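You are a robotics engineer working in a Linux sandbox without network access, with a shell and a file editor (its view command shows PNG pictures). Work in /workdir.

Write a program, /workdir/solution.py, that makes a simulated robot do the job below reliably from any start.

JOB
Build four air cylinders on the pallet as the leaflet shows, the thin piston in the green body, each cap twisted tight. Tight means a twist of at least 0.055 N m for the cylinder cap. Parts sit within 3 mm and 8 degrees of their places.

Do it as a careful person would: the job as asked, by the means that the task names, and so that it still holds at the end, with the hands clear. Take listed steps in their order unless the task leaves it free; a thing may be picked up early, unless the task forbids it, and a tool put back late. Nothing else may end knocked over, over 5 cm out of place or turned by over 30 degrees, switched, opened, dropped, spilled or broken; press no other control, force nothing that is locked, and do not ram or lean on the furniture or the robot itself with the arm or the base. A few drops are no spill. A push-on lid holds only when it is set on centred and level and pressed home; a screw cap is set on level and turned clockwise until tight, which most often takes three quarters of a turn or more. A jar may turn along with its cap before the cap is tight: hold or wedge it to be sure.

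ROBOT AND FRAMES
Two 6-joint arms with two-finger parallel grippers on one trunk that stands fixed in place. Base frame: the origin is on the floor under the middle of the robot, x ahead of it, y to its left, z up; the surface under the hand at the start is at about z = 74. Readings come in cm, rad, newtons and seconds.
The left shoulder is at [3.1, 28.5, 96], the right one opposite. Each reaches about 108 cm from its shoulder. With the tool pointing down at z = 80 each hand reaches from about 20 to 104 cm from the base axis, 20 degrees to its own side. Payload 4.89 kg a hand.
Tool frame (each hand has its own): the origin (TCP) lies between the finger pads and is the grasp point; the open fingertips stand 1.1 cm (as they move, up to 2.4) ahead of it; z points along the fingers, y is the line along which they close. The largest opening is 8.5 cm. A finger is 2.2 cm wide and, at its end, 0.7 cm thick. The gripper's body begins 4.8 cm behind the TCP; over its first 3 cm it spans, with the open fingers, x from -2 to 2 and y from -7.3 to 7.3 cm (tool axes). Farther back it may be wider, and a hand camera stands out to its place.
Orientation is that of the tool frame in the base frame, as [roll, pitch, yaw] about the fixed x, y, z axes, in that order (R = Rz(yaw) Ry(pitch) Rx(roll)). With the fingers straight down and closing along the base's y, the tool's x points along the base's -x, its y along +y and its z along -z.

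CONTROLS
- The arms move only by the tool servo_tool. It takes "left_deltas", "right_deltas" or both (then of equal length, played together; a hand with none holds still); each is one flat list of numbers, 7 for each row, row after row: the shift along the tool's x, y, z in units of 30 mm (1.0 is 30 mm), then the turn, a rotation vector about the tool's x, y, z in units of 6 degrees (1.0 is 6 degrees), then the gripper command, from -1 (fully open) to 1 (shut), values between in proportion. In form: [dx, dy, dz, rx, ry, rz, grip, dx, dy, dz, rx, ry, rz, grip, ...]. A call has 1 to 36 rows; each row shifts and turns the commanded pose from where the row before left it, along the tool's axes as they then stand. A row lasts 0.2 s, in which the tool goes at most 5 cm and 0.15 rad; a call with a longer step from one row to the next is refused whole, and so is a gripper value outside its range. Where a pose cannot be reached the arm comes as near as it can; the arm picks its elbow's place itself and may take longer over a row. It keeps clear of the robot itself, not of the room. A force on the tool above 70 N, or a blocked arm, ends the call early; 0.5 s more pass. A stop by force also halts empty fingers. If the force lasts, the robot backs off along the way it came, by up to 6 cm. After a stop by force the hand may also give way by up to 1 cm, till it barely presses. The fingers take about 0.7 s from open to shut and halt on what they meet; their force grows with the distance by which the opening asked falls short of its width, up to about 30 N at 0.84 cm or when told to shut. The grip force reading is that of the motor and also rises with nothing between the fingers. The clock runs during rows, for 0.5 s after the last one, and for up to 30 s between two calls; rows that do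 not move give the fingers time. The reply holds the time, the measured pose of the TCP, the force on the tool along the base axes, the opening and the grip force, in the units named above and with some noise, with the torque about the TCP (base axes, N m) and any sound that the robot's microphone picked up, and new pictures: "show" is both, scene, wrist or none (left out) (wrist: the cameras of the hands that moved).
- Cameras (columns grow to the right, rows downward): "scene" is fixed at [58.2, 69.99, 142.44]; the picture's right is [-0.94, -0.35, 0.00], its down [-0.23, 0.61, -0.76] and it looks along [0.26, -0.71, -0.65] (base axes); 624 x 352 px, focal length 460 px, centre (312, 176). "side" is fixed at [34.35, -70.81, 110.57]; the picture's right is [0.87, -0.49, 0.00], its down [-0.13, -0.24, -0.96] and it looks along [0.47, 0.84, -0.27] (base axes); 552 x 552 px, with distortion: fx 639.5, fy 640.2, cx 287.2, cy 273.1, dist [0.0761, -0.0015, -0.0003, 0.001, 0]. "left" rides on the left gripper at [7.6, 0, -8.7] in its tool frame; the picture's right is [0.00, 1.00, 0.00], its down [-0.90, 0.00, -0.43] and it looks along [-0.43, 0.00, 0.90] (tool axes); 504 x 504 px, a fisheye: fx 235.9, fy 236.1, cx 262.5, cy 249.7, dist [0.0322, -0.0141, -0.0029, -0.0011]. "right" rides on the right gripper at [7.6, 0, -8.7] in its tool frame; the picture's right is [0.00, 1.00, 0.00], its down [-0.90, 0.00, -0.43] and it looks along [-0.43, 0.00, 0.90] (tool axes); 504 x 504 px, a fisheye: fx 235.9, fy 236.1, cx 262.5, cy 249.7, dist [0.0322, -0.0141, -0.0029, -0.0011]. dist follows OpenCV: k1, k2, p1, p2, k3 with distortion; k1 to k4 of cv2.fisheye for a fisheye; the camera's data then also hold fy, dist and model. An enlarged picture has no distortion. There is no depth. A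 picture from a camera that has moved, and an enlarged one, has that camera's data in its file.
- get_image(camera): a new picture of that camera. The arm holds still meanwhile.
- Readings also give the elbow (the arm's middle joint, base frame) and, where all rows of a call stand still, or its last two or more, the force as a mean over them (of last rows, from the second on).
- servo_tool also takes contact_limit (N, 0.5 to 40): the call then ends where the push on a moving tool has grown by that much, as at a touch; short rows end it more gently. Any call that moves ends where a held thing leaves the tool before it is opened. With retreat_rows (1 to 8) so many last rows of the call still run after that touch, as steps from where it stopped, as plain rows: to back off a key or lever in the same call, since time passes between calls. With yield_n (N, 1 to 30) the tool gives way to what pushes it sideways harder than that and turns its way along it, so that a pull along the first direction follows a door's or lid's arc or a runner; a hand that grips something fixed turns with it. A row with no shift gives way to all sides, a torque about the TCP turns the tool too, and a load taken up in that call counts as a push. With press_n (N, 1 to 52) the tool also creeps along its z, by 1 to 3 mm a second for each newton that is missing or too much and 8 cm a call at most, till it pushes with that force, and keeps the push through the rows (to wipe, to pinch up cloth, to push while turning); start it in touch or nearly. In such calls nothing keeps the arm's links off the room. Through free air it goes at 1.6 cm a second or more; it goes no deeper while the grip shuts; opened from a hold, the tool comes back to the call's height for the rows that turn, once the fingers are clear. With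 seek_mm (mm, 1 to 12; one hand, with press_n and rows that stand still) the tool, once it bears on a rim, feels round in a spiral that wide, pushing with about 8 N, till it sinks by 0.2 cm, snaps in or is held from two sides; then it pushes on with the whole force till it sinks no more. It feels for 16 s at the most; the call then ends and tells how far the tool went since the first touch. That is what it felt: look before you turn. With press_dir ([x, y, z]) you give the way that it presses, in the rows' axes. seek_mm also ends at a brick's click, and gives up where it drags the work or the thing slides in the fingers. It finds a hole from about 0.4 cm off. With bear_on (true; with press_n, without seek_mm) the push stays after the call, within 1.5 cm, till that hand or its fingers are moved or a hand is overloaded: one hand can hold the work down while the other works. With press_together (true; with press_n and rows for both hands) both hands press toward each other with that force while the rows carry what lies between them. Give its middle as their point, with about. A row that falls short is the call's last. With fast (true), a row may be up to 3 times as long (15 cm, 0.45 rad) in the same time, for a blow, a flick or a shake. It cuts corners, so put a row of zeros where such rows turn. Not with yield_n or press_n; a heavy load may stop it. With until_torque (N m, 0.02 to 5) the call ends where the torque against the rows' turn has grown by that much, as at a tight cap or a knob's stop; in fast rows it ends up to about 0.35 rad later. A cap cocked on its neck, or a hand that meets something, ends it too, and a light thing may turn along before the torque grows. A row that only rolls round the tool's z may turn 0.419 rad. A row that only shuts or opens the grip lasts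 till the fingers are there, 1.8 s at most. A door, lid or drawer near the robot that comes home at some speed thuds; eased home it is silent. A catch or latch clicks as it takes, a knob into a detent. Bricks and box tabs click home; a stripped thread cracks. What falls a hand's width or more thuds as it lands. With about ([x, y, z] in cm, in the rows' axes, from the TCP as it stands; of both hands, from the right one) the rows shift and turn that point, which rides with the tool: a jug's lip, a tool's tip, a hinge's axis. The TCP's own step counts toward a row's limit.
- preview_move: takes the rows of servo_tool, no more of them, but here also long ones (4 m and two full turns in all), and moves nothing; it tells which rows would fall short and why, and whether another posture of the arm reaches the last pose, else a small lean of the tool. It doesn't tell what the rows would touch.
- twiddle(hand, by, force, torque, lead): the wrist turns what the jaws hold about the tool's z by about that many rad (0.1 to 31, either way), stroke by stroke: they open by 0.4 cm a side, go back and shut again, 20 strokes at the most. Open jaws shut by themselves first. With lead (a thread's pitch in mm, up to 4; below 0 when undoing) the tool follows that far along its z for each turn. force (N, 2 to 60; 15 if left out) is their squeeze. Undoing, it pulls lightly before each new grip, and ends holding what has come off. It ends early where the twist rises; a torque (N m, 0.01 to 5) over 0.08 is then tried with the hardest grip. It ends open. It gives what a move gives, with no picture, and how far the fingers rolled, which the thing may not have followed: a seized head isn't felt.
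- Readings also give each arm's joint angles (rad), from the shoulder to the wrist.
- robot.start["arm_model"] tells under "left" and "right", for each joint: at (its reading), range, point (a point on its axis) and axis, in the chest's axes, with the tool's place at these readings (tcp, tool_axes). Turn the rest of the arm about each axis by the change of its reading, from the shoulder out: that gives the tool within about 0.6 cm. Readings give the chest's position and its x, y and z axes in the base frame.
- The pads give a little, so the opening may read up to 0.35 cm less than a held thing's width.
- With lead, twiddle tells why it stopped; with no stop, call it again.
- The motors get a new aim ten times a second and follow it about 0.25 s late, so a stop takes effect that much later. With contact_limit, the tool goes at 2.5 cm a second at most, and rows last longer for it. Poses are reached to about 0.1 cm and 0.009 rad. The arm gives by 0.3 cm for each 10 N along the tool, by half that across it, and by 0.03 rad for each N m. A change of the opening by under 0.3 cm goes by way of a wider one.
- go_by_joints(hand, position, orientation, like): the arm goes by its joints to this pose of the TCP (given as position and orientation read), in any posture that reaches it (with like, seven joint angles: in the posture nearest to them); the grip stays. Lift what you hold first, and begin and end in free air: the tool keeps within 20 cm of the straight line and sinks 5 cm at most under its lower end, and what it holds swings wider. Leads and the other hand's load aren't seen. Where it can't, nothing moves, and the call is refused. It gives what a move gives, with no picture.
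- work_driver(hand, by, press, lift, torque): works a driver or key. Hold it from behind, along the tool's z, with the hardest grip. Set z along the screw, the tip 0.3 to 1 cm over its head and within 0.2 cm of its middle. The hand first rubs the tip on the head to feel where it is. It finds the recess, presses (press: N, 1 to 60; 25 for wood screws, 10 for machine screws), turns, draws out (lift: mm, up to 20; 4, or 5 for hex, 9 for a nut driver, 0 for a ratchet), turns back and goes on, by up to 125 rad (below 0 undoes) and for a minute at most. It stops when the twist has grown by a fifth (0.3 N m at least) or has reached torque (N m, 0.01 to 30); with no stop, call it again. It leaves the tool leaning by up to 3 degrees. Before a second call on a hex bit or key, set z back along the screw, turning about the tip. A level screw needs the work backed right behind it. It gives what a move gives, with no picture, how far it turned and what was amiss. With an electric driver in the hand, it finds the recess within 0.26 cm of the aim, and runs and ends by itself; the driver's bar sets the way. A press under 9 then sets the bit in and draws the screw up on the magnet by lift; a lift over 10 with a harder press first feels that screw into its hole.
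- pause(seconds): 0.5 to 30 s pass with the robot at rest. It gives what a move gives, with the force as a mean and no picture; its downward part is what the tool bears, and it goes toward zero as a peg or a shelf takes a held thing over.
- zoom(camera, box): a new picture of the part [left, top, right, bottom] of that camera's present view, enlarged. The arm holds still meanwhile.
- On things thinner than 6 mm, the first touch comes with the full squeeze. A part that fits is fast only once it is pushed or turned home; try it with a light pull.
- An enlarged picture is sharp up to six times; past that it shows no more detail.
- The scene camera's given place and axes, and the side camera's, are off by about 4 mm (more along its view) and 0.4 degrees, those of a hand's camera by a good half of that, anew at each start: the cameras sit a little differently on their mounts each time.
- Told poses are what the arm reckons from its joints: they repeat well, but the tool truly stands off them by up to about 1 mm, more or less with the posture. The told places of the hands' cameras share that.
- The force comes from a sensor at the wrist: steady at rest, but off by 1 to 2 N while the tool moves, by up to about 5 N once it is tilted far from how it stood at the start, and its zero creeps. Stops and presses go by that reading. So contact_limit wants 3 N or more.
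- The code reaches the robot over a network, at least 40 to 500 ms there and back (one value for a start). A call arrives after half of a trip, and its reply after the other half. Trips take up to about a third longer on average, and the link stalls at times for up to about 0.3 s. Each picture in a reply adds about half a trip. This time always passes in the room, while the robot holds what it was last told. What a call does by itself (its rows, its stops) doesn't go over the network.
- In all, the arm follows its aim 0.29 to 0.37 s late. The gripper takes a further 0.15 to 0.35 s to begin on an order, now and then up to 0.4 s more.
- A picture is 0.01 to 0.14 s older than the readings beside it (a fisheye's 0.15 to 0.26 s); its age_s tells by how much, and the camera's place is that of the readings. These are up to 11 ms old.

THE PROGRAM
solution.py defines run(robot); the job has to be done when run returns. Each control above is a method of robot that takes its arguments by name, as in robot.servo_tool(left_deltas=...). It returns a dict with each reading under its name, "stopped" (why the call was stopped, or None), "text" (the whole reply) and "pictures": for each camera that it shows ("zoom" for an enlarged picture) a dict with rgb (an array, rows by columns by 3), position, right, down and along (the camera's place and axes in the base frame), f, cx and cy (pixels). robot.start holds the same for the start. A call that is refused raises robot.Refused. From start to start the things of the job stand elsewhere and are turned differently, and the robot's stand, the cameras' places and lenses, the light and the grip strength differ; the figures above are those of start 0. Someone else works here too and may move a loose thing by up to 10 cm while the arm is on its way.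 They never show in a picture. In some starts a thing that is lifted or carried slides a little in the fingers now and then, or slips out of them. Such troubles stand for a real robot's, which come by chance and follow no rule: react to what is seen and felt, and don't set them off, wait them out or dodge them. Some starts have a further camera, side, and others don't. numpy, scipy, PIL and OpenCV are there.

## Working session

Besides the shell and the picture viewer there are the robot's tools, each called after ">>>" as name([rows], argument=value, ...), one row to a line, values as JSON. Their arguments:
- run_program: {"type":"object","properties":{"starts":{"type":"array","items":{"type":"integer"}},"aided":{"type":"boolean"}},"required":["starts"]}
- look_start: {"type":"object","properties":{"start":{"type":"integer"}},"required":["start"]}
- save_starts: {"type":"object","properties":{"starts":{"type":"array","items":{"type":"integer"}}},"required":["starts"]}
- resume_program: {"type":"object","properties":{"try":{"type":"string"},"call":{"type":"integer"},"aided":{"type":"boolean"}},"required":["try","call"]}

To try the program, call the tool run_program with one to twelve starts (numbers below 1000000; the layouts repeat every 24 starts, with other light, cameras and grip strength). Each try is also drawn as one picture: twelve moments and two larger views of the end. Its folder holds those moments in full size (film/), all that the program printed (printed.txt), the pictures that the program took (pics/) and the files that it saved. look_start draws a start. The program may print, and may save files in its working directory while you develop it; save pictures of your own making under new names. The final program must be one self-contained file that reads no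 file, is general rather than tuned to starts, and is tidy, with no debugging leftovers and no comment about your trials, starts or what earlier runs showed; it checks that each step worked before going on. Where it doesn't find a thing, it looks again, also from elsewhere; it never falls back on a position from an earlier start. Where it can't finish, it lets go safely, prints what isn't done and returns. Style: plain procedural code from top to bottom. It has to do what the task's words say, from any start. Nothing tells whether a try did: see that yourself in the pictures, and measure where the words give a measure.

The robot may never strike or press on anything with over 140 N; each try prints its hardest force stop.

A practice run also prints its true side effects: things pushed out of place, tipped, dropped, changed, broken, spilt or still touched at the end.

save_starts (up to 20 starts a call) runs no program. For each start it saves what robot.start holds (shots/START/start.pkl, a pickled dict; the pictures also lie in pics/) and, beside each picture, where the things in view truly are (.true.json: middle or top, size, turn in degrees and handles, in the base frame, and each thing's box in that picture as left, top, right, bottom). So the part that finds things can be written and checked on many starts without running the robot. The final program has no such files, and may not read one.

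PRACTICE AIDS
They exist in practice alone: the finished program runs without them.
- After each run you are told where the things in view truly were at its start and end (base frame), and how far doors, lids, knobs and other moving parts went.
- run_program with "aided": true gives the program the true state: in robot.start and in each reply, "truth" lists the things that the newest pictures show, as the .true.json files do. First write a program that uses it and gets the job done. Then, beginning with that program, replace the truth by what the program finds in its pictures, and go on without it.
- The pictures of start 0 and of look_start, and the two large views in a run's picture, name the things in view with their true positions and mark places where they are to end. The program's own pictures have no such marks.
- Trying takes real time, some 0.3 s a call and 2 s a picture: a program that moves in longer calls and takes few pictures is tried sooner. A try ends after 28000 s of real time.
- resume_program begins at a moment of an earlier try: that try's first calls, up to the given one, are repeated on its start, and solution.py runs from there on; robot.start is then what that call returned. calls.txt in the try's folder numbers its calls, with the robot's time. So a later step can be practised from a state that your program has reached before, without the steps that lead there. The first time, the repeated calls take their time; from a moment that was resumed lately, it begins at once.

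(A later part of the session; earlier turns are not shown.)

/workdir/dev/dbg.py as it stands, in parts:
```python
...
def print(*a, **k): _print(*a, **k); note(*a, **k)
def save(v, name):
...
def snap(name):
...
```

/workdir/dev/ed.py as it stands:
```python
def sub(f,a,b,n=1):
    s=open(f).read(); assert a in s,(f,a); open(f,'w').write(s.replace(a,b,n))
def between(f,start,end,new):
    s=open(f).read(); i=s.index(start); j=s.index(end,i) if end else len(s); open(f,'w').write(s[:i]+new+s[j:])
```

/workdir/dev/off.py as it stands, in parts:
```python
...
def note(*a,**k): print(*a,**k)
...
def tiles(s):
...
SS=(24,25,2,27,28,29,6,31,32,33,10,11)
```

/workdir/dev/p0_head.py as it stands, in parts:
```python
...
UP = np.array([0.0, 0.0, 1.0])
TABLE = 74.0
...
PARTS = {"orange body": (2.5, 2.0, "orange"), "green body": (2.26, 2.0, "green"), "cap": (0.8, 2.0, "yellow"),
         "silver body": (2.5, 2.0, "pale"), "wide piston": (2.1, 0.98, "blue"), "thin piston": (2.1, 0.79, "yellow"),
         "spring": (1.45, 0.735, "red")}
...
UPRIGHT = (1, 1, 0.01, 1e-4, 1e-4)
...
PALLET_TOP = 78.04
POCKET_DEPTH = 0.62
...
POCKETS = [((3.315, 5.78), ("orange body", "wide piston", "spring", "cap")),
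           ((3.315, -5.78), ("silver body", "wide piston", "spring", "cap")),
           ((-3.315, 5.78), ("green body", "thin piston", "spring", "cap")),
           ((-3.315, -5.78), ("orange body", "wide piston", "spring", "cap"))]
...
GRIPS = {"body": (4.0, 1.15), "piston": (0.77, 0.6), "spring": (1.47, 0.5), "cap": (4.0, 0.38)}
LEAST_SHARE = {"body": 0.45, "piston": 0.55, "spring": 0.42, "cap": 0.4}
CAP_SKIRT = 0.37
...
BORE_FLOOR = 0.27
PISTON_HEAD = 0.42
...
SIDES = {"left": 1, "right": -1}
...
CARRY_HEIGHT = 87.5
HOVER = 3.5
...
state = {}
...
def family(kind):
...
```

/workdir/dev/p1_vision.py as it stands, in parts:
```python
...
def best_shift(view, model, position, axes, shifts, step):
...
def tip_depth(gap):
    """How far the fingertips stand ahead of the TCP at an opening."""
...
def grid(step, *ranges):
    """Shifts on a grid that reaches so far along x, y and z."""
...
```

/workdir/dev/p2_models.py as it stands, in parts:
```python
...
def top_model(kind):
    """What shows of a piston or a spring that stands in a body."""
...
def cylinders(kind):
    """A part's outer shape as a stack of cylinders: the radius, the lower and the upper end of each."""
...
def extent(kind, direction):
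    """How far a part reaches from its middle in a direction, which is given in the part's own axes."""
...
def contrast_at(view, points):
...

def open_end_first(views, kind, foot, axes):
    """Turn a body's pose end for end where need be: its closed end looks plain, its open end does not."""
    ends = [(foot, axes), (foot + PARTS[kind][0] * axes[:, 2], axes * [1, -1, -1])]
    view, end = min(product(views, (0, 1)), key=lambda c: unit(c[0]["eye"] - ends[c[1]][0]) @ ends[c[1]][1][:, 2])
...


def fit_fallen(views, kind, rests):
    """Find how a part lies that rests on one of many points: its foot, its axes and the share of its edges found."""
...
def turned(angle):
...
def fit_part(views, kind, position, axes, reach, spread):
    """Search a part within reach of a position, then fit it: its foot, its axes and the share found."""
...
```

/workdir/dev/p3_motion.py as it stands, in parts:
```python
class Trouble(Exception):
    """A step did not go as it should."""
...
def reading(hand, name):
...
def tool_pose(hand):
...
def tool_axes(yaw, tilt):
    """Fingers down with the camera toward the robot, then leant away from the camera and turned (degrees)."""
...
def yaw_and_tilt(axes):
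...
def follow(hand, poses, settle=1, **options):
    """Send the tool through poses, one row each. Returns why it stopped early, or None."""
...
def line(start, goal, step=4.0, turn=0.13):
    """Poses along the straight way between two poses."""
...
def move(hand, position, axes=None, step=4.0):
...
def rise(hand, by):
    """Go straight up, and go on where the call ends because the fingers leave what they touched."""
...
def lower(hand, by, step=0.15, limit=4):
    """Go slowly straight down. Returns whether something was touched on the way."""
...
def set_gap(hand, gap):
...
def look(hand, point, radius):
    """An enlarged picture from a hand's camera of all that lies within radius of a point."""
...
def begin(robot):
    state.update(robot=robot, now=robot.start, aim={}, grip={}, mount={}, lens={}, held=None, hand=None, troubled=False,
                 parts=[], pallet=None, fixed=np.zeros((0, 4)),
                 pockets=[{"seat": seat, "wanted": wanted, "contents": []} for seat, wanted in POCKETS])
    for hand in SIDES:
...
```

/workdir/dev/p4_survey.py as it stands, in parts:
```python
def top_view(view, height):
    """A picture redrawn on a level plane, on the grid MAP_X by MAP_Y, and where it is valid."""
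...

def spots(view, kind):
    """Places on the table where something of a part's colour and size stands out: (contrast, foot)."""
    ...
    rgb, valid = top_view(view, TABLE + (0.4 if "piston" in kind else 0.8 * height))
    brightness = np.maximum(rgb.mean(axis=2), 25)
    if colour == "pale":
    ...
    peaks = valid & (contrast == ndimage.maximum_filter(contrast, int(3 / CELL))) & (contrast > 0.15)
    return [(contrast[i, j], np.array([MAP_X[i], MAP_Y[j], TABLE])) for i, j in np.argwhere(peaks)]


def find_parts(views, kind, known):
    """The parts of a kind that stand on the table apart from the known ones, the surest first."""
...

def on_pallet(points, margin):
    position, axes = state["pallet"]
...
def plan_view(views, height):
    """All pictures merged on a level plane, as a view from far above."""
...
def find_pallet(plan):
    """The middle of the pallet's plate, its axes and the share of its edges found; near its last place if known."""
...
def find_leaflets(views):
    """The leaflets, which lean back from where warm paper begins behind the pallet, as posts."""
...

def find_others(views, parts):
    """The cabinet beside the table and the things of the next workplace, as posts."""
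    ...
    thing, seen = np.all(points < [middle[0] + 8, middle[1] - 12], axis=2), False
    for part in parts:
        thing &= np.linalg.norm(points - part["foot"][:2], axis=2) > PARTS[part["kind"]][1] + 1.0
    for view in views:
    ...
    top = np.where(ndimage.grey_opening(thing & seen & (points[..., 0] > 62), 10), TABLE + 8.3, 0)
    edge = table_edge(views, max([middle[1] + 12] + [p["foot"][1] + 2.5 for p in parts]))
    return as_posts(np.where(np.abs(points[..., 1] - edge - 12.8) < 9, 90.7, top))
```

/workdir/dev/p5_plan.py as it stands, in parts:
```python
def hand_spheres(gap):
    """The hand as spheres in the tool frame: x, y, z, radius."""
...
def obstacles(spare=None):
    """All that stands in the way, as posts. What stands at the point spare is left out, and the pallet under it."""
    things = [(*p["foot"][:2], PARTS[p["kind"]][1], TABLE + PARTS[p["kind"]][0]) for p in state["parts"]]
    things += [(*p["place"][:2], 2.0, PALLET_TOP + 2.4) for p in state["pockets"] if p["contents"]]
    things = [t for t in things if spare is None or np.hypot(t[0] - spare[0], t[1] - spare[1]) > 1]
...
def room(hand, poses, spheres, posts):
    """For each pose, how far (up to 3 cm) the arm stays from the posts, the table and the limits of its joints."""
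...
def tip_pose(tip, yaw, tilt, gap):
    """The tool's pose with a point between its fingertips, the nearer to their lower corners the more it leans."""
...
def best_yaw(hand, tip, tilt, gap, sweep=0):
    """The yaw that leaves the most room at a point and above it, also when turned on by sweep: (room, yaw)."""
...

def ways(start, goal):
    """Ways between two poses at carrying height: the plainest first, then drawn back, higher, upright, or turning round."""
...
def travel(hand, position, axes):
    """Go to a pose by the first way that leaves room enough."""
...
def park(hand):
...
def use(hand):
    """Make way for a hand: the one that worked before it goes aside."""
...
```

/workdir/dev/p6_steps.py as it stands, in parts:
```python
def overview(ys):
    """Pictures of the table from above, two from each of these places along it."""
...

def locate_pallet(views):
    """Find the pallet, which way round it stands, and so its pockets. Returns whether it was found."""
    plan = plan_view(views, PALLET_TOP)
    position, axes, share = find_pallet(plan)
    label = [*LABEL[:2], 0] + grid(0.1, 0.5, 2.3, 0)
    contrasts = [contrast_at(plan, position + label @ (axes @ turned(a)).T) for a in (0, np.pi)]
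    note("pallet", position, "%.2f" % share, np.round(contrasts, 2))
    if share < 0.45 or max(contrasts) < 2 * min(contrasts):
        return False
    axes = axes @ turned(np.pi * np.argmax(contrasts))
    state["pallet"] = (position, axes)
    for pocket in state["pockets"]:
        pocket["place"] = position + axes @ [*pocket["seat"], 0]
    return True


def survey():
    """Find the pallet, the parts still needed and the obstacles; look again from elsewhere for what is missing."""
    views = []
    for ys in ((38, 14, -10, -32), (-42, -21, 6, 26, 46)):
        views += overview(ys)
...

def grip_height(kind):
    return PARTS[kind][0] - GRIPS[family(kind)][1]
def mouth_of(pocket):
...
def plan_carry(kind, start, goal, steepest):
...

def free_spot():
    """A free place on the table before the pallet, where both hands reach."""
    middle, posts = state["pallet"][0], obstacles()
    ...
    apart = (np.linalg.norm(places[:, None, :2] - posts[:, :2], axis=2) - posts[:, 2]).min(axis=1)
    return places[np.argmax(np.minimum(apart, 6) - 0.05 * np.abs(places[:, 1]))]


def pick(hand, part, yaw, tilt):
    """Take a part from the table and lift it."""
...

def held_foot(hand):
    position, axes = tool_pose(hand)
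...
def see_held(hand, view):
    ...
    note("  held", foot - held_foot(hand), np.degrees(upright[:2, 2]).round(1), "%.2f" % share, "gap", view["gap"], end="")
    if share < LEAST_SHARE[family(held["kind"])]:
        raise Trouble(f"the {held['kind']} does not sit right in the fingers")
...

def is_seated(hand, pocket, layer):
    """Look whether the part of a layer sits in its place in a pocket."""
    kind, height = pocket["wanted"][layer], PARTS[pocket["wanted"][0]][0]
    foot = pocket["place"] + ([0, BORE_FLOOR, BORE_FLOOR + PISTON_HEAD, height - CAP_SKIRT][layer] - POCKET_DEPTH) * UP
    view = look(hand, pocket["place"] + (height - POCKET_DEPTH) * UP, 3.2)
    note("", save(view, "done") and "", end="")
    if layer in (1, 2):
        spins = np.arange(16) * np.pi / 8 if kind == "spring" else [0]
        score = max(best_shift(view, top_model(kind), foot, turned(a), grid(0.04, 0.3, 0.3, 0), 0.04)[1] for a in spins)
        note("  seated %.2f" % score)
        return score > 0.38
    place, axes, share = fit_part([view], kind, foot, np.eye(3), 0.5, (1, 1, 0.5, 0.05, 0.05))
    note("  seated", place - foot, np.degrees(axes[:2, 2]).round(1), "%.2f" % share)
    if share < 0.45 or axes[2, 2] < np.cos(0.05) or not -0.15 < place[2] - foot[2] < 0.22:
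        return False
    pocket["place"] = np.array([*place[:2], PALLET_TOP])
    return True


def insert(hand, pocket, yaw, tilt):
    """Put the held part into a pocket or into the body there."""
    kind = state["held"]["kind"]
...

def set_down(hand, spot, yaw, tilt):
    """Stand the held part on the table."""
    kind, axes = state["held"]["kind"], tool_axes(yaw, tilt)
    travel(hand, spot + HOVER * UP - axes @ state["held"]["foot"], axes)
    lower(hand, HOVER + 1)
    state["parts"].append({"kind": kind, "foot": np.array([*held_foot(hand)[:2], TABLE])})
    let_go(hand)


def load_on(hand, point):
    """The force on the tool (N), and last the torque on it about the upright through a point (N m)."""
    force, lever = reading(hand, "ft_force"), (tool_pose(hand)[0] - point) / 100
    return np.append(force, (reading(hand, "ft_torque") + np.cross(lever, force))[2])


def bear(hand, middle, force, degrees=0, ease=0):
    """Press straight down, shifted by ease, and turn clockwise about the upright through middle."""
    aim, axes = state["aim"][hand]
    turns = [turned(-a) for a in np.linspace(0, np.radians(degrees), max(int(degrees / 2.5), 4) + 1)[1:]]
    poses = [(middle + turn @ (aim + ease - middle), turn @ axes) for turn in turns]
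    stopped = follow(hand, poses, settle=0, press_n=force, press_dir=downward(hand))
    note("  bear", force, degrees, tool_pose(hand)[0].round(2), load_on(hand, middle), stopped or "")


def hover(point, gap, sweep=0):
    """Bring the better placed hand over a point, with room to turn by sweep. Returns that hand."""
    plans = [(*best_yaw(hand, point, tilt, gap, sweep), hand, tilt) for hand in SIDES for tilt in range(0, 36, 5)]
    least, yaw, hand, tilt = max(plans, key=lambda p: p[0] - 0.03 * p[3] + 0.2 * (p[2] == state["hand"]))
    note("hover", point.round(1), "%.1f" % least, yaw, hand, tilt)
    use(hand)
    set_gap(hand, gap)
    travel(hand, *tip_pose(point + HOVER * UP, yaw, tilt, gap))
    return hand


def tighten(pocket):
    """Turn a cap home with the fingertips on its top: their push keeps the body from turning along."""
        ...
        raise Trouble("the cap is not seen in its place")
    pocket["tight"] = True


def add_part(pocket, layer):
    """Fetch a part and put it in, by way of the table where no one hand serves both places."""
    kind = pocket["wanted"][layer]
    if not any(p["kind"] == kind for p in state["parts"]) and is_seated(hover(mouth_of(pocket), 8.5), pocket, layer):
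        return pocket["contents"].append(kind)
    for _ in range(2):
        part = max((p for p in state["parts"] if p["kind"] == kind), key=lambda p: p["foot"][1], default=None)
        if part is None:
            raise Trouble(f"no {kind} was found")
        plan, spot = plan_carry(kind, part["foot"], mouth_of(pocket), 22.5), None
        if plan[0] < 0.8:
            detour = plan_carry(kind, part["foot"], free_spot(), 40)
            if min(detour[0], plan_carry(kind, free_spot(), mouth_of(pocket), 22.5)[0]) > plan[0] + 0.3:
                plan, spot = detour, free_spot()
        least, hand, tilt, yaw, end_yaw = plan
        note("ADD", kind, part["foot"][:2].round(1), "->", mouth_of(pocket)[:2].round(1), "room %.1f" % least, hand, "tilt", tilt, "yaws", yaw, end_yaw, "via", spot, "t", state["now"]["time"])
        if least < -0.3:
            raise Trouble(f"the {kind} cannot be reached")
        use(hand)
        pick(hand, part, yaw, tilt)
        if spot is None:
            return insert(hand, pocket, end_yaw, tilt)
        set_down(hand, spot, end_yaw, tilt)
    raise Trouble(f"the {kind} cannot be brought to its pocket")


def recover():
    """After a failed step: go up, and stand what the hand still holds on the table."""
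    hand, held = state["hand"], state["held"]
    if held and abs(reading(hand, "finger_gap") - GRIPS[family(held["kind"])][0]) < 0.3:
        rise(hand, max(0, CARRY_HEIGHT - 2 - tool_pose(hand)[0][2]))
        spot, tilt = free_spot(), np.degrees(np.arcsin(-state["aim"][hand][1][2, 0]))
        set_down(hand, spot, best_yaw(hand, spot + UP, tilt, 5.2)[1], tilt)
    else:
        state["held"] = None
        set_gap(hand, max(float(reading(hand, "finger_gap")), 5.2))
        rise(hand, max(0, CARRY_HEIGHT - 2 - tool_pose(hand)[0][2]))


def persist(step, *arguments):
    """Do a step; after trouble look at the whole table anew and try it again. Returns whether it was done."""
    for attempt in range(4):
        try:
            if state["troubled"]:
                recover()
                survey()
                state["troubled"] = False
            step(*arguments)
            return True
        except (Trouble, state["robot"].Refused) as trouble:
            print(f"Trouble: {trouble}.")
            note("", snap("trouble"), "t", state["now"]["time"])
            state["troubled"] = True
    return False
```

```bash
cd /workdir/dev; cat > x.py <<'E'
from ed import *
# ---- models
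sub('p2_models.py','''def open_end_first(views, kind, foot, axes):''','''def end_for_end(kind, foot, axes):
    return foot + PARTS[kind][0] * axes[:, 2], axes * [1, -1, -1]


def open_end_first(views, kind, foot, axes):''')
sub('p2_models.py','''(foot + PARTS[kind][0] * axes[:, 2], axes * [1, -1, -1])]''','''end_for_end(kind, foot, axes)]''')
# ---- survey
between('p4_survey.py','def spots(','    brightness =','''def spots(view, kind, ground):
    """Places on a level where something of a part's colour and size stands out: (contrast, foot)."""
    height, radius, colour = PARTS[kind]
    rgb, valid = top_view(view, ground + (0.4 if "piston" in kind else 0.8 * height))
''')
sub('p4_survey.py','MAP_Y[j], TABLE])) for i, j in np.argwhere(peaks)]','MAP_Y[j], ground])) for i, j in np.argwhere(peaks)]')
between('p4_survey.py','def find_parts(','def on_pallet(','''def middle_of(part):
    return part["foot"] + PARTS[part["kind"]][0] / 2 * part["axes"][:, 2]


def parts_at(place, parts, margin):
    return [p for p in parts if np.linalg.norm((middle_of(p) - place)[:2]) < PARTS[p["kind"]][1] + margin]


def on_leaflet(place):
    return np.hypot(*(state["leaflets"][:, :2] - place[:2]).T).min() < 1


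def find_parts(views, kind):
    """The parts of a kind that stand on the table apart from the known ones, the surest first."""
    found = []
    for contrast, foot, view in sorted([(*s, v) for v in views for s in spots(v, kind, TABLE)], key=lambda s: -s[0]):
        if parts_at(foot, state["parts"] + found, 0.9) or on_leaflet(foot) or on_pallet(foot, 0):
            continue
        foot, axes, share = fit_part([view], kind, foot, np.eye(3), 0.6, UPRIGHT)
        if share > (0.3 if kind == "spring" else 0.6):
            found.append({"kind": kind, "foot": foot, "axes": axes, "score": share + contrast})
    return sorted(found, key=lambda p: -p["score"])


def likely_places(views, kind, near):
    """Places on the table or the pallet where a part that went astray near a point may lie, the likeliest first."""
    rated, places = [], []
    for view, ground in product(views, (TABLE, PALLET_TOP)):
        for contrast, place in spots(view, kind, ground):
            crossing = place + (view["eye"] - place) * (PALLET_TOP + 1 - ground) / (view["eye"][2] - ground)
            others = [p["kind"] for p in parts_at(place, state["parts"], 0.9)]
            filled = any(p["contents"] and np.linalg.norm(p["place"] - place) < 2.8 for p in state["pockets"])
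            if on_pallet(crossing, 0) == (ground > TABLE) and kind not in others and not on_leaflet(place):
                rated.append((contrast - 0.015 * np.linalg.norm((place - near)[:2]) - 0.6 * (filled or bool(others)), place))
    for _, place in sorted(rated, key=lambda r: -r[0]):
        if all(np.linalg.norm(place - p) > 2.2 for p in places):
            places.append(place)
    return places


''')
sub('p4_survey.py','''def find_others(views, parts):''','''def find_others(views):''')
sub('p4_survey.py','''    for part in parts:
        thing &= np.linalg.norm(points - part["foot"][:2], axis=2)''','''    for part in state["parts"]:
        thing &= np.linalg.norm(points - middle_of(part)[:2], axis=2)''')
sub('p4_survey.py','for p in parts]))\n    return as_posts','for p in state["parts"]]))\n    return as_posts')
# ---- planning
sub('p5_plan.py','''    things = [(*p["foot"][:2], PARTS[p["kind"]][1], TABLE + PARTS[p["kind"]][0]) for p in state["parts"]]
''','''    things = [(*middle_of(p)[:2], PARTS[p["kind"]][1] + 0.4 * (1 - abs(p["axes"][2, 2])),
               middle_of(p)[2] + extent(p["kind"], p["axes"][2])) for p in state["parts"]]
''')
s=open('p6_steps.py').read()
moved=s[s.index('def grip_height('):s.index('def pick(')]
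between('p6_steps.py','def grip_height(','def pick(','')
sub('p5_plan.py','def ways(',moved+'''def grip_pose(part, yaw, tilt):
    """How the fingers take a part by its widest piece, however it lies: the pose, the width, how much they cover."""
    kind, axis, axes = part["kind"], part["axes"][:, 2], tool_axes(yaw, tilt)
    x, y, z = axes.T
    _, low, high = cylinders(kind)[0]
    point = part["foot"] + (low + high) / 2 * axis
    point = point + y * ((middle_of(part) - point) @ y)
    point = point - x * np.clip(0.02 * tilt * abs(axis[2]) - 0.45 * (x @ axis), -0.9, 0.9)
    width = extent(kind, y @ part["axes"]) + extent(kind, -y @ part["axes"])
    ground = middle_of(part)[2] - extent(kind, -part["axes"][2])
    depth = min(0.6, (point[2] - 1.1 * abs(x[2]) - ground - 0.12) / -z[2])
    return point + (depth - tip_depth(width)) * z, axes, width, depth + abs(axis @ z) * (high - low) / 2


def plan_righting(part):
    """The grip, and the way of setting down, that leave a fallen part most nearly upright.

    Returns the room that is left, the hand, the grip's pose and width, and the place, yaw and tilt to set down with.
    """
    kind, axis, tilts, plans = part["kind"], part["axes"][:, 2], range(-65, 36, 5), []
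    foot, axes = end_for_end(kind, part["foot"], part["axes"])
    either_way = [part] + [{"kind": kind, "foot": foot, "axes": axes}] * (kind == "spring")
    yaws = np.degrees(np.arctan2(axis[1], axis[0])) + np.arange(0, 360, 90 if abs(axis[2]) < 0.9 else 30)
    places, posts = [free_spot(y) for y in (-12, 0, 12)], obstacles(middle_of(part))
    for hand in SIDES:
        ends = [max(((*best_yaw(hand, spot + 0.3 * UP, tilt, 2 * PARTS[kind][1] + 1), tilt, spot) for spot in places),
                    key=lambda end: end[0]) for tilt in tilts]
        for lying, yaw, tilt in product(either_way, yaws, tilts):
            position, axes, width, cover = grip_pose(lying, yaw, tilt)
            poses = [(position + up * UP, axes) for up in (0, HOVER)]
            first = min(room(hand, poses, hand_spheres(width + 1.2), posts).min(), 4 * (cover - 0.15))
            for second, end_yaw, end_tilt, spot in ends:
                lean = np.arccos(np.clip(tool_axes(0, end_tilt)[2] @ axes.T @ lying["axes"][:, 2], -1, 1))
                merit = 2 * min(first, 0.5) + 2 * min(second, 0.8) - lean - 0.004 * (abs(tilt) + abs(end_tilt))
                plans.append((merit, (min(first, second), hand, (position, axes), width, (spot, end_yaw, end_tilt))))
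    return max(plans, key=lambda plan: plan[0])[1]


def plan_hover(point, gap, sweep=0):
    """The best way to stand over a point and to turn there by sweep: (room, yaw, hand, tilt)."""
    plans = [(*best_yaw(hand, point, tilt, gap, sweep), hand, tilt) for hand in SIDES for tilt in range(0, 36, 5)]
    return max(plans, key=lambda p: p[0] - 0.03 * p[3] + 0.2 * (p[2] == state["hand"]))


def ways(''')
sub('p5_plan.py','''def free_spot():
    """A free place on the table before the pallet, where both hands reach."""''','''def free_spot(y=0):
    """A free place on the table before the pallet, near a given y; both hands reach the middle."""''')
sub('p5_plan.py','np.abs(places[:, 1]))]','np.abs(places[:, 1] - y))]')
# ---- steps
between('p6_steps.py','def hover(','def tighten(','')
open('p5_plan.py','a').write('''def hover(point, gap, sweep=0):
    """Bring the better placed hand over a point. Returns that hand."""
    least, yaw, hand, tilt = plan_hover(point, gap, sweep)
    note("hover", point.round(1), "%.1f" % least, yaw, hand, tilt)
    use(hand)
    set_gap(hand, gap)
    travel(hand, *tip_pose(point + HOVER * UP, yaw, tilt, gap))
    return hand


''')
between('p6_steps.py','def survey(','def held_foot(','''def missing(kind):
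    """How many parts of a kind are still needed beyond those whose places are known."""
    needed = sum(p["wanted"][len(p["contents"]):].count(kind) for p in state["pockets"])
    return needed - sum(p["kind"] == kind for p in state["parts"])


def examine(kind, place):
    """Look from two sides for a part that lies near a place in any way, and add it to the known ones."""
    views = []
    for y in (-7, 7):
        stands = (place + [-back, y, 6] for back in (0, 4, 8, 12))
        stand = next((point for point in stands if plan_hover(point, 2.3)[0] > 0.5), None)
        if stand is None:
            return None
        views.append(look(hover(stand, 2.3), place + UP, 6.5))
    rests = np.vstack([[*place[:2], z] + grid(0.25, 2.5, 2.5, 0) for z in RESTS])
    foot, axes, share = fit_fallen(views, kind, rests)
    part = {"kind": kind, "foot": foot, "axes": axes}
    taken = [middle_of(p) for p in state["parts"] if p["kind"] == kind]
    taken += [p["place"] for p in state["pockets"] if axes[2, 2] > 0.998]
    note("EXAMINE", kind, place.round(1), middle_of(part).round(2), axes[:, 2].round(2), "%.2f" % share, [save({**v, "kind": kind, "place": place}, "stray") and 0 for v in views][0])
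    if share < (0.42 if kind == "spring" else 0.55) or any(np.linalg.norm((middle_of(part) - t)[:2]) < 0.5 for t in taken):
        return None
    state["parts"].append(part)
    return part


def survey(near=None):
    """Find the pallet, the parts still needed and the obstacles; look again from elsewhere for what is missing.

    near: where something went wrong. Every part that has moved since the last survey is then looked at closely.
    """
    views, known = [], state["parts"]
    for ys in ((38, 14, -10, -32), (-42, -21, 6, 26, 46)):
        views += overview(ys)
        if not locate_pallet(views):
            continue
        state["leaflets"], state["parts"] = find_leaflets(views), []
        for kind in filter(missing, PARTS):
            same = [p for p in known if p["kind"] == kind and p["axes"][2, 2] > 0.99]
            found = [p for p in find_parts(views, kind) if near is None or parts_at(p["foot"], same, 0)]
            state["parts"] += found[:missing(kind)]
        state["fixed"] = np.vstack([state["leaflets"], find_others(views)])
        note("parts", " ".join("%s(%.0f,%.0f)" % (p["kind"][:4], *p["foot"][:2]) for p in state["parts"]))
        for kind in filter(missing, PARTS):
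            for place in likely_places(views, kind, state["pallet"][0] if near is None else near)[:missing(kind) + 4]:
                if examine(kind, place) and not missing(kind):
                    break
            state["fixed"] = np.vstack([state["leaflets"], find_others(views)])
        if not any(map(missing, PARTS)):
            break
    if not state["pallet"]:
        raise Trouble("the pallet was not found")


def forget(part):
    state["parts"] = [p for p in state["parts"] if p is not part]


def grasp(hand, part, width, tolerance):
    """Shut the fingers on a part and lift it."""
    position, axes = tool_pose(hand)
    gap = set_gap(hand, max(width - 1.0, 0))
    note("  gap", gap, width, reading(hand, "gripper_force"))
    if abs(gap - width) > tolerance:
        raise Trouble(f"the fingers missed the {part['kind']}")
    state["held"] = {"kind": part["kind"], "gap": gap, "foot": axes.T @ (part["foot"] - position) * [1, 0, 1],
                     "axes": axes.T @ part["axes"]}
    move(hand, position + HOVER * UP, step=1.2)


def pick(hand, part, yaw, tilt):
    """Take a part that stands upright."""
    kind, foot, ground = part["kind"], part["foot"], min(RESTS, key=lambda z: abs(z - part["foot"][2]))
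    height, radius, _ = PARTS[kind]
    width = GRIPS[family(kind)][0]
    lift = grip_height(kind) * UP
    set_gap(hand, 2 * radius + 1.2)
    travel(hand, *tip_pose(foot + lift + HOVER * UP, yaw, tilt, width))
    forget(part)
    for reach, above in ((1.0, height - lift[2] + 1.0), (0.2, 0.0)):
        view = look(hand, foot + 0.7 * height * UP, radius + reach + 0.9)
        foot, _, share = fit_part([view], kind, foot, np.eye(3), reach, (1, 1, 0.1, 1e-4, 1e-4))
        note("  see", kind, foot, "%.2f" % share, save(view, "pick") and "")
        foot[2] = ground
        if share < LEAST_SHARE[family(kind)]:
            raise Trouble(f"the {kind} is not where it was")
        aim, goal = state["aim"][hand], tip_pose(foot + lift + above * UP, yaw, tilt, width)
        if follow(hand, line(aim, goal, 0.5 if above else 0.3), contact_limit=4):
            note("  touch", tool_pose(hand)[0] - goal[0], reading(hand, "ft_force"))
            if np.linalg.norm(tool_pose(hand)[0] - goal[0]) > 0.2:
                raise Trouble(f"the hand touched something on its way to the {kind}")
    grasp(hand, {"kind": kind, "foot": foot, "axes": np.eye(3)}, width, 0.25)


''')
sub('p6_steps.py','''    if share < LEAST_SHARE[family(held["kind"])]:''','''    if share < LEAST_SHARE[family(held["kind"])] or upright[2, 2] < np.cos(0.055):''')
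between('p6_steps.py','def is_seated(','def insert(','''def is_seated(hand, pocket, layer):
    """Look whether the part of a layer sits in its place in a pocket, and the body under it in its own."""
    body, kind = pocket["wanted"][0], pocket["wanted"][layer]
    view = look(hand, pocket["place"] + (PARTS[body][0] - POCKET_DEPTH) * UP, 3.2)
    note("", save(view, "done") and "", end="")
    foot = pocket["place"] + ((PARTS[body][0] - CAP_SKIRT) * (kind == "cap") - POCKET_DEPTH) * UP
    place, axes, share = fit_part([view], kind if kind == "cap" else body, foot, np.eye(3), 0.6, (1, 1, 0.5, 0.05, 0.05))
    note("  seated", place - foot, np.degrees(axes[:2, 2]).round(1), "%.2f" % share)
    if share < 0.45 or axes[2, 2] < np.cos(0.05) or not -0.15 < place[2] - foot[2] < 0.22:
        return False
    pocket["place"] = np.array([*place[:2], PALLET_TOP])
    if kind in (body, "cap"):
        return True
    foot = place + (BORE_FLOOR + PISTON_HEAD * (kind == "spring")) * UP
    spins = np.arange(16) * np.pi / 8 if kind == "spring" else [0]
    score = max(best_shift(view, top_model(kind), foot, turned(a), grid(0.04, 0.3, 0.3, 0), 0.04)[1] for a in spins)
    note("  top %.2f" % score)
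    return score > 0.38


''')
between('p6_steps.py','def set_down(','def load_on(','''def set_down(hand, spot, yaw, tilt):
    """Lower the held part until it touches the table, and let it go. Returns where its foot then was."""
    axes = tool_axes(yaw, tilt)
    travel(hand, spot + 7 * UP - axes @ state["held"]["foot"], axes)
    if not lower(hand, 4.5, 0.4):
        lower(hand, 3.5)
    foot = held_foot(hand)
    note("  set down", foot, reading(hand, "finger_gap"))
    let_go(hand)
    return np.array([*foot[:2], TABLE])


def stand_up(part):
    """Turn a fallen part over in the fingers and set it on the table. Returns it as it then lies."""
    kind = part["kind"]
    least, hand, (position, axes), width, setting = plan_righting(part)
    note("RIGHT", kind, middle_of(part).round(1), "room %.1f" % least, hand, yaw_and_tilt(axes).round(0), "width %.2f" % width, setting, "t", state["now"]["time"])
    if least < -0.3:
        raise Trouble(f"the fallen {kind} cannot be reached")
    use(hand)
    set_gap(hand, width + 1.2)
    travel(hand, position + HOVER * UP, axes)
    forget(part)
    lower(hand, HOVER, 0.25)
    if tool_pose(hand)[0][2] > position[2] + 0.7:
        raise Trouble(f"the hand touched something on its way to the {kind}")
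    grasp(hand, part, width, 0.4)
    part = examine(kind, set_down(hand, *setting))
    if part is None:
        raise Trouble(f"the {kind} is not where it was set down")
    return part


''')
between('p6_steps.py','def add_part(','def recover(','''def add_part(pocket, layer):
    """Fetch a part and put it in, by way of the table where it has fallen over or no one hand serves both places."""
    kind = pocket["wanted"][layer]
    if missing(kind) and is_seated(hover(mouth_of(pocket), 8.5), pocket, layer):
        return pocket["contents"].append(kind)
    part = max((p for p in state["parts"] if p["kind"] == kind), key=lambda p: p["foot"][1], default=None)
    if part is None:
        raise Trouble(f"no {kind} was found")
    for _ in range(5):
        if part["axes"][2, 2] < 0.99:
            part = stand_up(part)
            continue
        plan, spot = plan_carry(kind, part["foot"], mouth_of(pocket), 22.5), None
        if plan[0] < 0.8:
            detour = plan_carry(kind, part["foot"], free_spot(), 40)
            if min(detour[0], plan_carry(kind, free_spot(), mouth_of(pocket), 22.5)[0]) > plan[0] + 0.3:
                plan, spot = detour, free_spot()
        least, hand, tilt, yaw, end_yaw = plan
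        note("ADD", kind, part["foot"][:2].round(1), "->", mouth_of(pocket)[:2].round(1), "room %.1f" % least, hand, "tilt", tilt, "yaws", yaw, end_yaw, "via", spot, "t", state["now"]["time"])
        if least < -0.3:
            raise Trouble(f"the {kind} cannot be reached")
        use(hand)
        pick(hand, part, yaw, tilt)
        if spot is None:
            return insert(hand, pocket, end_yaw, tilt)
        part = {"kind": kind, "foot": set_down(hand, spot, end_yaw, tilt), "axes": np.eye(3)}
        state["parts"].append(part)
    raise Trouble(f"the {kind} cannot be brought to its pocket")


''')
between('p6_steps.py','def recover(',None,'''def recover():
    """After a failed step: go up, and set what the hand still holds on the table."""
    hand, held = state["hand"], state["held"]
    if not held or abs(reading(hand, "finger_gap") - held["gap"]) > 0.3:
        state["held"] = None
        set_gap(hand, max(float(reading(hand, "finger_gap")), 5.2))
    rise(hand, max(0, CARRY_HEIGHT - 2 - tool_pose(hand)[0][2]))
    if state["held"]:
        spot, tilt = free_spot(), yaw_and_tilt(state["aim"][hand][1])[1]
        set_down(hand, spot, best_yaw(hand, spot + UP, tilt, 5.2)[1], tilt)


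def persist(step, *arguments):
    """Do a step; after trouble look at the whole table anew and try it again. Returns whether it was done."""
    for _ in range(6):
        try:
            if state["trouble"] is not None:
                recover()
                survey(state["trouble"])
                state["trouble"] = None
            step(*arguments)
            return True
        except (Trouble, state["robot"].Refused) as trouble:
            print(f"Trouble: {trouble}.")
            note("", snap("trouble"), "t", state["now"]["time"], tool_pose(state["hand"])[0])
            state["trouble"] = tool_pose(state["hand"])[0] if state["trouble"] is None else state["trouble"]
    return False


''')
sub('p3_motion.py','troubled=False','trouble=None')
sub('p0_head.py','LABEL = ','''# Levels on which a part may come to rest: the table, a cap on it, a pocket's floor, the pallet, a body on that.
RESTS = (TABLE, TABLE + 0.8, PALLET_TOP - POCKET_DEPTH, PALLET_TOP, PALLET_TOP - POCKET_DEPTH + 2.5)
LABEL = ''')
E
python x.py; sed -n '/def recover/,$p' p6_steps.py | head -5; cat p7_run.py
```

```text
def recover():
    """After a failed step: go up, and set what the hand still holds on the table."""
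    hand, held = state["hand"], state["held"]
    if not held or abs(reading(hand, "finger_gap") - held["gap"]) > 0.3:
        state["held"] = None
def prepare():
    for hand in SIDES:
        use(hand)
        for y in (20, 12, 28):
            travel(hand, np.array([60, y * SIDES[hand], 102.0]), tool_axes(0, 0))
            if calibrate(hand):
                break
    survey()


def run(robot):
    begin(robot)
    persist(prepare)
    for layer in range(4):
        for pocket in sorted(state["pockets"], key=lambda p: -p["place"][1]):
            if len(pocket["contents"]) == layer and persist(add_part, pocket, layer) and layer == 3:
                persist(tighten, pocket)
    note("", survey() or "")
    persist(park, state["hand"])
    for pocket in state["pockets"]:
        print(pocket["contents"], pocket.get("tight"))
```

```bash
cd /workdir/dev; cat > x.py <<'E'
from ed import *
between('p6_steps.py','def locate_pallet(','def missing(','''def locate_pallet(views):
    """Find the pallet and so its pockets; its label tells at first which way round it stands. Returns whether found."""
    plan = plan_view(views, PALLET_TOP)
    position, axes, share = find_pallet(plan)
    note("pallet", position, "%.2f" % share)
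    if share < 0.45:
        return False
    if not state["pallet"]:
        label = [*LABEL[:2], 0] + grid(0.1, 0.5, 2.3, 0)
        contrasts = [contrast_at(plan, position + label @ (axes @ turned(a)).T) for a in (0, np.pi)]
        if max(contrasts) < 2 * min(contrasts):
            return False
        axes = axes @ turned(np.pi * np.argmax(contrasts))
    state["pallet"] = (position, axes)
    for pocket in state["pockets"]:
        pocket["place"] = position + axes @ [*pocket["seat"], 0]
    return True


''')
sub('p6_steps.py','''    views, known = [], state["parts"]
''','''    views, known, located = [], state["parts"], False
''')
sub('p6_steps.py','''        state["leaflets"], state["parts"] = find_leaflets(views), []
''','''        state["leaflets"], state["parts"], located = find_leaflets(views), [], True
''')
sub('p6_steps.py','''    if not state["pallet"]:
        raise Trouble("the pallet was''','''    if not located:
        raise Trouble("the pallet was''')
between('p7_run.py','def run(',None,'''def withdraw():
    """Let go of anything still held and take the hand out of the way."""
    try:
        if state["trouble"] is not None:
            recover()
        park(state["hand"])
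    except (Trouble, state["robot"].Refused) as trouble:
        print(f"Not done: clearing the hands, as {trouble}.")


def report():
    for number, pocket in enumerate(state["pockets"], 1):
        left = pocket["wanted"][len(pocket["contents"]):] + ("tightening",) * (not pocket["tight"])
        print(f"Cylinder {number} ({pocket['wanted'][0]}): " + (f"not done: {', '.join(left)}." if left else "done."))


def run(robot):
    begin(robot)
    if persist(prepare):
        for layer, pocket in product(range(4), sorted(state["pockets"], key=lambda p: -p["place"][1])):
            if len(pocket["contents"]) == layer and persist(add_part, pocket, layer) and layer == 3:
                pocket["tight"] = persist(tighten, pocket)
    note("", overview((14, -10)) and "")
    withdraw()
    report()


''')
sub('p6_steps.py','''    pocket["tight"] = True
''','')
sub('p3_motion.py','"contents": []}','"contents": [], "tight": False}')
E
python x.py; rm cache_*.pkl; cat > t24.py <<'E'
from off import *
import time, off
off.note=lambda *a,**k:None
def prep(s):
    V=tiles(s); state.update(parts=[],pockets=[{"seat": a, "wanted": w, "contents": []} for a, w in POCKETS],pallet=None,hand=None)
    assert locate_pallet(V)
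    state['leaflets']=find_leaflets(V)
    for kind in PARTS: state['parts']+=find_parts(V,kind)[:missing(kind)]
    state['fixed']=np.vstack([state['leaflets'],find_others(V)])
    assert len(state['parts'])==16
    return dict(state)
def load(s):
    f='/workdir/dev/cache_%d.pkl'%s
    if not os.path.exists(f): pickle.dump(prep(s),open(f,'wb'))
    state.update(pickle.load(open(f,'rb')))
def way(hand,a,b,gap):
    posts=obstacles(); spheres = hand_spheres(gap) + [(0, 0, tip_depth(gap), min(gap / 2, 2))]
    s,g=room(hand,[a,b],spheres,posts); best=-99
    for n,poses in enumerate(ways(a,b)):
        l=room(hand,poses,spheres,posts).min(); best=max(best,l)
        if l>min(s,g,1)-.1: break
    return '%s%.1f/%d'%('!!' if best<min(s,0)-.5 else '',best,n)
def one(s):
    rng=np.random.default_rng(s); out=''
    for kind in ('orange body','wide piston','thin piston','spring','cap'):
        load(s); t0=time.time()
        layer={'body':0,'piston':1,'spring':2,'cap':3}[family(kind)]
        for p in state['pockets']: p['contents']=list(p['wanted'][:layer])
        gone=[k for p in state['pockets'] for k in p['contents']]
        state['parts']=[p for p in state['parts'] if p['kind'] not in gone]
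        src=[p for p in state['parts'] if p['kind']==kind][0]; forget(src)
        while 1:
            m=src['foot']+(state['pallet'][0]-src['foot'])*rng.uniform(0,.6)+np.append(rng.normal(0,2,2),0); m[2]=74
            P=obstacles(); 
            if (np.linalg.norm(P[:,:2]-m[:2],axis=1)-P[:,2]).min()>PARTS[kind][1]+.5: break
        lean={'body':90,'piston':108,'spring':90,'cap':180}[family(kind)]
        A=Rotation.from_euler('yz',[lean,rng.uniform(0,360)],degrees=True).as_matrix()
        part=dict(kind=kind,axes=A,foot=m+extent(kind,-A[2])*UP-PARTS[kind][0]/2*A[:,2]); state['parts'].append(part)
        stands=[next((b for b in (0,4,8,12) if plan_hover(m+[-b,y,6],2.3)[0]>.5),None) for y in (-7,7)]
        least,hand,(pos,ax),width,(spot,ey,et)=plan_righting(part)
        res=np.degrees(np.arccos(tool_axes(0,et)[2]@ax.T@A[:,2])); res=min(res,180-res) if kind=='spring' else res
        park_=(np.array([52, 36 * SIDES[hand], 104.0]), tool_axes(0, 0)); hov=(pos+HOVER*UP,ax)
        w1=way(hand,park_,hov,width+1.2); forget(part)
        E=tool_axes(ey,et); ft=ax.T@(part['foot']-pos)*[1,0,1]
        w2=way(hand,hov,(spot+7*UP-E@ft,E),width); low=(spot+3.5*UP-E@ft,E)
        w3=way(hand,low,park_,width+1); w4=way(hand,low,tip_pose(spot+[0,-7,9.5],0,0,2.3),2.3)
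        out+='%d %-11s (%.0f,%.0f) %s room %.1f %s yaw/tilt %s -> (%.0f,%.0f) %d %d resid %.0f w %.1f | %s %s %s %s %.0fs\n'%(s,kind,*m[:2],stands,least,hand[0],yaw_and_tilt(ax).round().astype(int),*spot[:2],ey,et,res,width,w1,w2,w3,w4,time.time()-t0)
    return out
if __name__=='__main__':
    from multiprocessing import Pool
    for l in Pool(2).imap(one,SS): print(l,end='',flush=True)
E
nproc; OMP_NUM_THREADS=1 timeout 570 python t24.py
```

```text
2
24 orange body (87,20) [0, 0] room 0.9 l yaw/tilt [135  15] -> (70,0) -105 -60 resid 15 w 4.0 | !!-1.0/0 1.2/13 3.0/0 3.0/4 3s
24 wide piston (74,1) [0, 0] room 0.5 l yaw/tilt [76 30] -> (70,8) -120 -65 resid 13 w 2.0 | 0.7/0 2.4/8 2.7/0 2.7/0 3s
24 thin piston (95,25) [0, 0] room 0.9 l yaw/tilt [-69  20] -> (70,8) -100 -65 resid 23 w 1.6 | 0.9/0 0.9/0 3.0/0 1.1/0 3s
24 spring      (75,11) [0, 0] room 0.5 r yaw/tilt [-65  25] -> (70,1) -75 -65 resid 0 w 1.5 | 1.1/3 1.4/3 3.0/0 3.0/0 3s
24 cap         (80,-13) [0, 0] room 0.6 r yaw/tilt [152   0] -> (73,-6) 100 -65 resid 115 w 4.0 | 1.4/0 2.8/0 2.5/0 2.8/4 4s
25 orange body (76,29) [0, 0] room 0.6 l yaw/tilt [-48  20] -> (75,-1) -110 -65 resid 5 w 4.0 | !!-1.0/0 1.8/0 1.8/0 1.8/4 3s
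25 wide piston (88,33) [0, 0] room 0.5 l yaw/tilt [103  30] -> (75,-1) -110 -65 resid 13 w 2.0 | 0.7/0 1.5/12 1.5/0 1.5/4 3s
25 thin piston (78,12) [0, 0] room 0.3 r yaw/tilt [143 -65] -> (75,-1) 0 35 resid 87 w 2.4 | 0.1/0 1.8/4 3.0/0 3.0/0 3s
25 spring      (87,-5) [0, 0] room 0.5 r yaw/tilt [100  25] -> (73,0) -50 -65 resid 0 w 1.5 | 1.3/0 2.5/4 2.8/0 2.6/0 3s
25 cap         (77,22) [0, 0] room 0.6 l yaw/tilt [-87   0] -> (73,0) -105 -65 resid 115 w 4.0 | 1.4/0 1.3/0 1.3/0 1.3/4 4s
2 orange body (70,30) [0, 0] room 1.0 l yaw/tilt [ 33 -55] -> (65,-8) 15 35 resid nan w 4.0 | !!-0.9/0 3.0/0 3.0/0 2.9/0 3s
2 wide piston (81,31) [0, 0] room 0.9 l yaw/tilt [-160   10] -> (65,25) -90 -65 resid 33 w 2.0 | 0.3/0 3.0/0 3.0/0 3.0/0 2s
2 thin piston (71,23) [0, 0] room 0.5 l yaw/tilt [-126  -30] -> (65,25) -90 -65 resid 73 w 1.6 | 1.0/0 3.0/0 3.0/0 3.0/0 2s
2 spring      (71,6) [0, 0] room 0.5 l yaw/tilt [48 25] -> (68,20) -120 -60 resid 5 w 1.5 | 1.3/0 3.0/0 3.0/0 3.0/0 3s
2 cap         (78,-2) [0, 4] room 0.6 l yaw/tilt [21  0] -> (65,4) 80 -65 resid 115 w 4.0 | 1.4/0 2.8/0 2.8/0 2.8/0 4s
27 orange body (74,30) [0, 0] room 1.0 l yaw/tilt [160  25] -> (68,-10) -120 -65 resid 0 w 4.0 | !!-1.0/0 1.9/12 1.9/0 1.9/4 3s
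27 wide piston (67,-5) [0, 0] room 0.5 r yaw/tilt [147  30] -> (68,-12) -120 -60 resid 18 w 2.0 | 0.7/0 3.0/8 2.7/0 2.7/0 2s
27 thin piston (71,32) [0, 0] room 0.5 l yaw/tilt [-83   5] -> (68,-10) -120 -65 resid 38 w 1.6 | 0.5/0 0.6/0 1.9/0 1.9/4 3s
27 spring      (75,10) [0, 0] room 0.5 l yaw/tilt [-38  25] -> (68,-12) 70 -65 resid nan w 1.5 | 1.3/0 2.6/0 2.6/0 1.5/0 3s
27 cap         (74,-7) [0, 0] room 0.6 l yaw/tilt [-144    0] -> (68,-13) 70 -65 resid 115 w 4.0 | 1.4/0 2.6/12 2.6/0 2.4/4 4s
28 orange body (75,23) [0, 0] room 1.0 l yaw/tilt [135  25] -> (72,-12) 60 -65 resid 0 w 4.0 | !!-1.0/0 3.0/0 3.0/0 0.7/15 3s
28 wide piston (80,14) [0, 0] room 0.2 l yaw/tilt [-151  -60] -> (72,-12) 0 35 resid 88 w 2.4 | -0.3/0 1.1/0 3.0/0 0.7/15 3s
28 thin piston (79,5) [0, 0] room 0.9 r yaw/tilt [167  10] -> (72,-12) 85 -65 resid 33 w 1.6 | 0.7/2 1.0/2 1.0/0 1.2/3 3s
28 spring      (82,-4) [0, 0] room 0.4 l yaw/tilt [-56  15] -> (72,-12) 70 -65 resid 10 w 1.5 | 1.1/0 2.3/4 2.7/0 0.7/15 3s
28 cap         (77,13) [0, 0] room 0.6 l yaw/tilt [-35   0] -> (72,-12) 70 -65 resid 115 w 4.0 | 1.4/0 2.2/3 2.7/0 0.7/15 4s
29 orange body (71,18) [0, 0] room 1.0 l yaw/tilt [-85  25] -> (67,7) -90 -65 resid nan w 4.0 | !!-1.0/0 3.0/0 3.0/0 1.4/0 3s
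29 wide piston (84,26) [0, 0] room 1.0 l yaw/tilt [-43  15] -> (67,7) -90 -65 resid 28 w 2.0 | 0.4/0 3.0/0 3.0/0 1.4/0 3s
29 thin piston (76,-13) [0, 4] room 0.6 l yaw/tilt [42 25] -> (67,7) -90 -65 resid 18 w 1.6 | 1.0/0 1.7/4 3.0/0 1.2/0 3s
29 spring      (72,7) [0, 0] room 0.2 l yaw/tilt [67 30] -> (66,-0) -95 -60 resid nan w 1.5 | 1.0/0 1.6/4 1.6/0 1.6/4 3s
29 cap         (83,-13) [0, 0] room 0.6 r yaw/tilt [-10   0] -> (70,-12) -35 -65 resid 115 w 4.0 | 1.4/0 2.0/0 2.0/0 2.0/0 4s
6 orange body (80,31) [0, 0] room 0.5 l yaw/tilt [-45  25] -> (68,36) -90 -65 resid 0 w 4.0 | !!-1.0/0 3.0/0 3.0/0 3.0/0 2s
6 wide piston (73,-2) [0, 0] room 0.5 r yaw/tilt [172  30] -> (68,15) -100 -60 resid 18 w 2.0 | 0.7/0 1.9/15 3.0/0 3.0/0 2s
6 thin piston (88,31) [12, 0] room 0.7 l yaw/tilt [46 15] -> (68,15) -95 -65 resid 28 w 1.6 | 0.8/0 3.0/0 3.0/0 3.0/0 3s
6 spring      (73,20) [0, 0] room 0.5 l yaw/tilt [93 25] -> (68,-5) 75 -65 resid 0 w 1.5 | 1.3/0 2.7/0 2.7/0 2.7/0 3s
6 cap         (80,4) [0, 0] room 0.6 l yaw/tilt [-100    0] -> (68,-5) 70 -65 resid 115 w 4.0 | 1.4/0 2.8/4 3.0/0 3.0/0 3s
31 orange body (85,21) [0, 0] room 0.6 l yaw/tilt [-10  30] -> (72,16) -105 -55 resid 5 w 4.0 | !!-1.0/0 3.0/0 3.0/0 3.0/0 3s
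31 wide piston (80,10) [0, 0] room 0.4 l yaw/tilt [-147  -45] -> (78,-11) 0 35 resid 93 w 2.4 | 0.4/0 2.3/0 3.0/0 !!-3.1/2 3s
31 thin piston (84,-2) [0, 4] room -0.4 l yaw/tilt [-152  -45] -> (78,-11) 0 35 resid 28 w 1.6 | -0.2/0 1.8/2 3.0/0 !!-3.1/2 3s
31 spring      (80,4) [0, 0] room -0.1 l yaw/tilt [-165  -10] -> (72,2) -105 -65 resid 35 w 1.5 | 0.1/0 1.1/0 2.8/0 2.8/4 3s
31 cap         (77,-1) [0, 0] room 0.6 l yaw/tilt [-58   0] -> (72,-12) 85 -65 resid 115 w 4.0 | 1.4/0 2.9/4 2.9/0 0.5/15 4s
32 orange body (82,18) [0, 0] room 1.0 l yaw/tilt [-64  20] -> (67,-24) 65 -65 resid 5 w 4.0 | !!-1.0/0 1.0/4 2.5/0 !!-4.6/15 3s
32 wide piston (75,6) [0, 0] room -0.4 r yaw/tilt [114 -60] -> (67,-24) 0 35 resid 13 w 2.0 | -0.2/0 0.9/3 3.0/0 3.0/0 3s
32 thin piston (70,10) [0, 0] room 0.6 l yaw/tilt [-125   25] -> (67,-24) 70 -65 resid 18 w 1.6 | 1.0/0 1.3/12 2.5/0 !!-4.6/15 3s
32 spring      (73,13) [0, 0] room 0.5 r yaw/tilt [-34  25] -> (69,0) -95 -65 resid 0 w 1.5 | 1.3/0 3.0/0 3.0/0 3.0/0 3s
32 cap         (81,-17) [0, 4] room 0.6 r yaw/tilt [46  0] -> (67,-24) 70 -65 resid 115 w 4.0 | 1.4/0 3.0/0 3.0/0 3.0/0 4s
33 orange body (77,24) [0, 0] room 0.2 l yaw/tilt [-88  30] -> (76,3) -105 -60 resid nan w 4.0 | !!-1.0/0 2.3/0 2.3/0 2.3/4 3s
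33 wide piston (84,34) [0, 0] room 0.9 l yaw/tilt [-57  20] -> (70,24) -80 -60 resid 28 w 2.0 | 0.5/0 3.0/0 3.0/0 3.0/0 3s
33 thin piston (70,1) [0, 0] room 0.5 l yaw/tilt [-83  35] -> (70,24) -80 -60 resid 88 w 2.4 | 0.8/0 3.0/0 3.0/0 3.0/0 2s
33 spring      (76,16) [0, 0] room 0.5 l yaw/tilt [26 25] -> (70,20) -100 -65 resid 0 w 1.5 | 1.3/0 3.0/0 3.0/0 3.0/0 3s
33 cap         (73,2) [0, 0] room 0.6 l yaw/tilt [119   0] -> (70,-7) 70 -65 resid 115 w 4.0 | 1.4/0 3.0/0 3.0/0 3.0/0 4s
10 orange body (76,3) [0, 0] room 1.1 l yaw/tilt [-112  -65] -> (80,-8) 0 25 resid 0 w 4.0 | !!-0.8/0 1.4/4 3.0/0 !!-2.8/2 3s
10 wide piston (82,2) [0, 0] room 1.5 l yaw/tilt [1 0] -> (76,-8) 0 0 resid 108 w 2.4 | 0.2/0 2.9/0 3.0/0 0.4/3 3s
10 thin piston (80,12) [0, 0] room 0.6 l yaw/tilt [88 25] -> (75,6) -110 -65 resid 18 w 1.6 | 1.0/0 3.0/12 3.0/0 3.0/4 3s
10 spring      (103,-22) [4, 4] room -0.1 r yaw/tilt [37 20] -> (76,-8) 0 0 resid 90 w 1.5 | 0.4/1 2.4/1 3.0/0 3.0/0 4s
10 cap         (81,-9) [0, 0] room 0.6 l yaw/tilt [-180    0] -> (75,12) -90 -65 resid 115 w 4.0 | 1.3/2 1.1/2 1.1/0 1.1/4 4s
11 orange body (81,29) [0, 0] room 0.5 l yaw/tilt [-170    5] -> (75,11) -90 -65 resid 20 w 4.0 | !!-0.9/0 0.5/0 1.5/0 1.5/4 3s
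11 wide piston (81,-1) [0, 0] room 0.5 l yaw/tilt [-133  -10] -> (75,15) -110 -65 resid 53 w 2.0 | 0.5/0 2.6/0 2.9/0 2.9/0 3s
11 thin piston (81,3) [0, 0] room 0.6 l yaw/tilt [ 4 25] -> (75,-4) -115 -65 resid 18 w 1.6 | 1.0/0 1.4/4 1.4/0 1.4/4 3s
11 spring      (84,-7) [0, 0] room 0.2 r yaw/tilt [-76   0] -> (80,-14) 115 -65 resid 25 w 1.5 | 0.9/0 2.5/12 2.5/0 1.5/0 3s
11 cap         (79,-5) [0, 0] room 0.6 l yaw/tilt [-102    0] -> (75,-13) 70 -65 resid 115 w 4.0 | 1.4/0 2.7/4 2.7/0 !!-1.4/7 4s/workdir/dev/t24.py:41: RuntimeWarning: invalid value encountered in arccos
  res=np.degrees(np.arccos(tool_axes(0,et)[2]@ax.T@A[:,2])); res=min(res,180-res) if kind=='spring' else res
/workdir/dev/t24.py:41: RuntimeWarning: invalid value encountered in arccos
  res=np.degrees(np.arccos(tool_axes(0,et)[2]@ax.T@A[:,2])); res=min(res,180-res) if kind=='spring' else res
```

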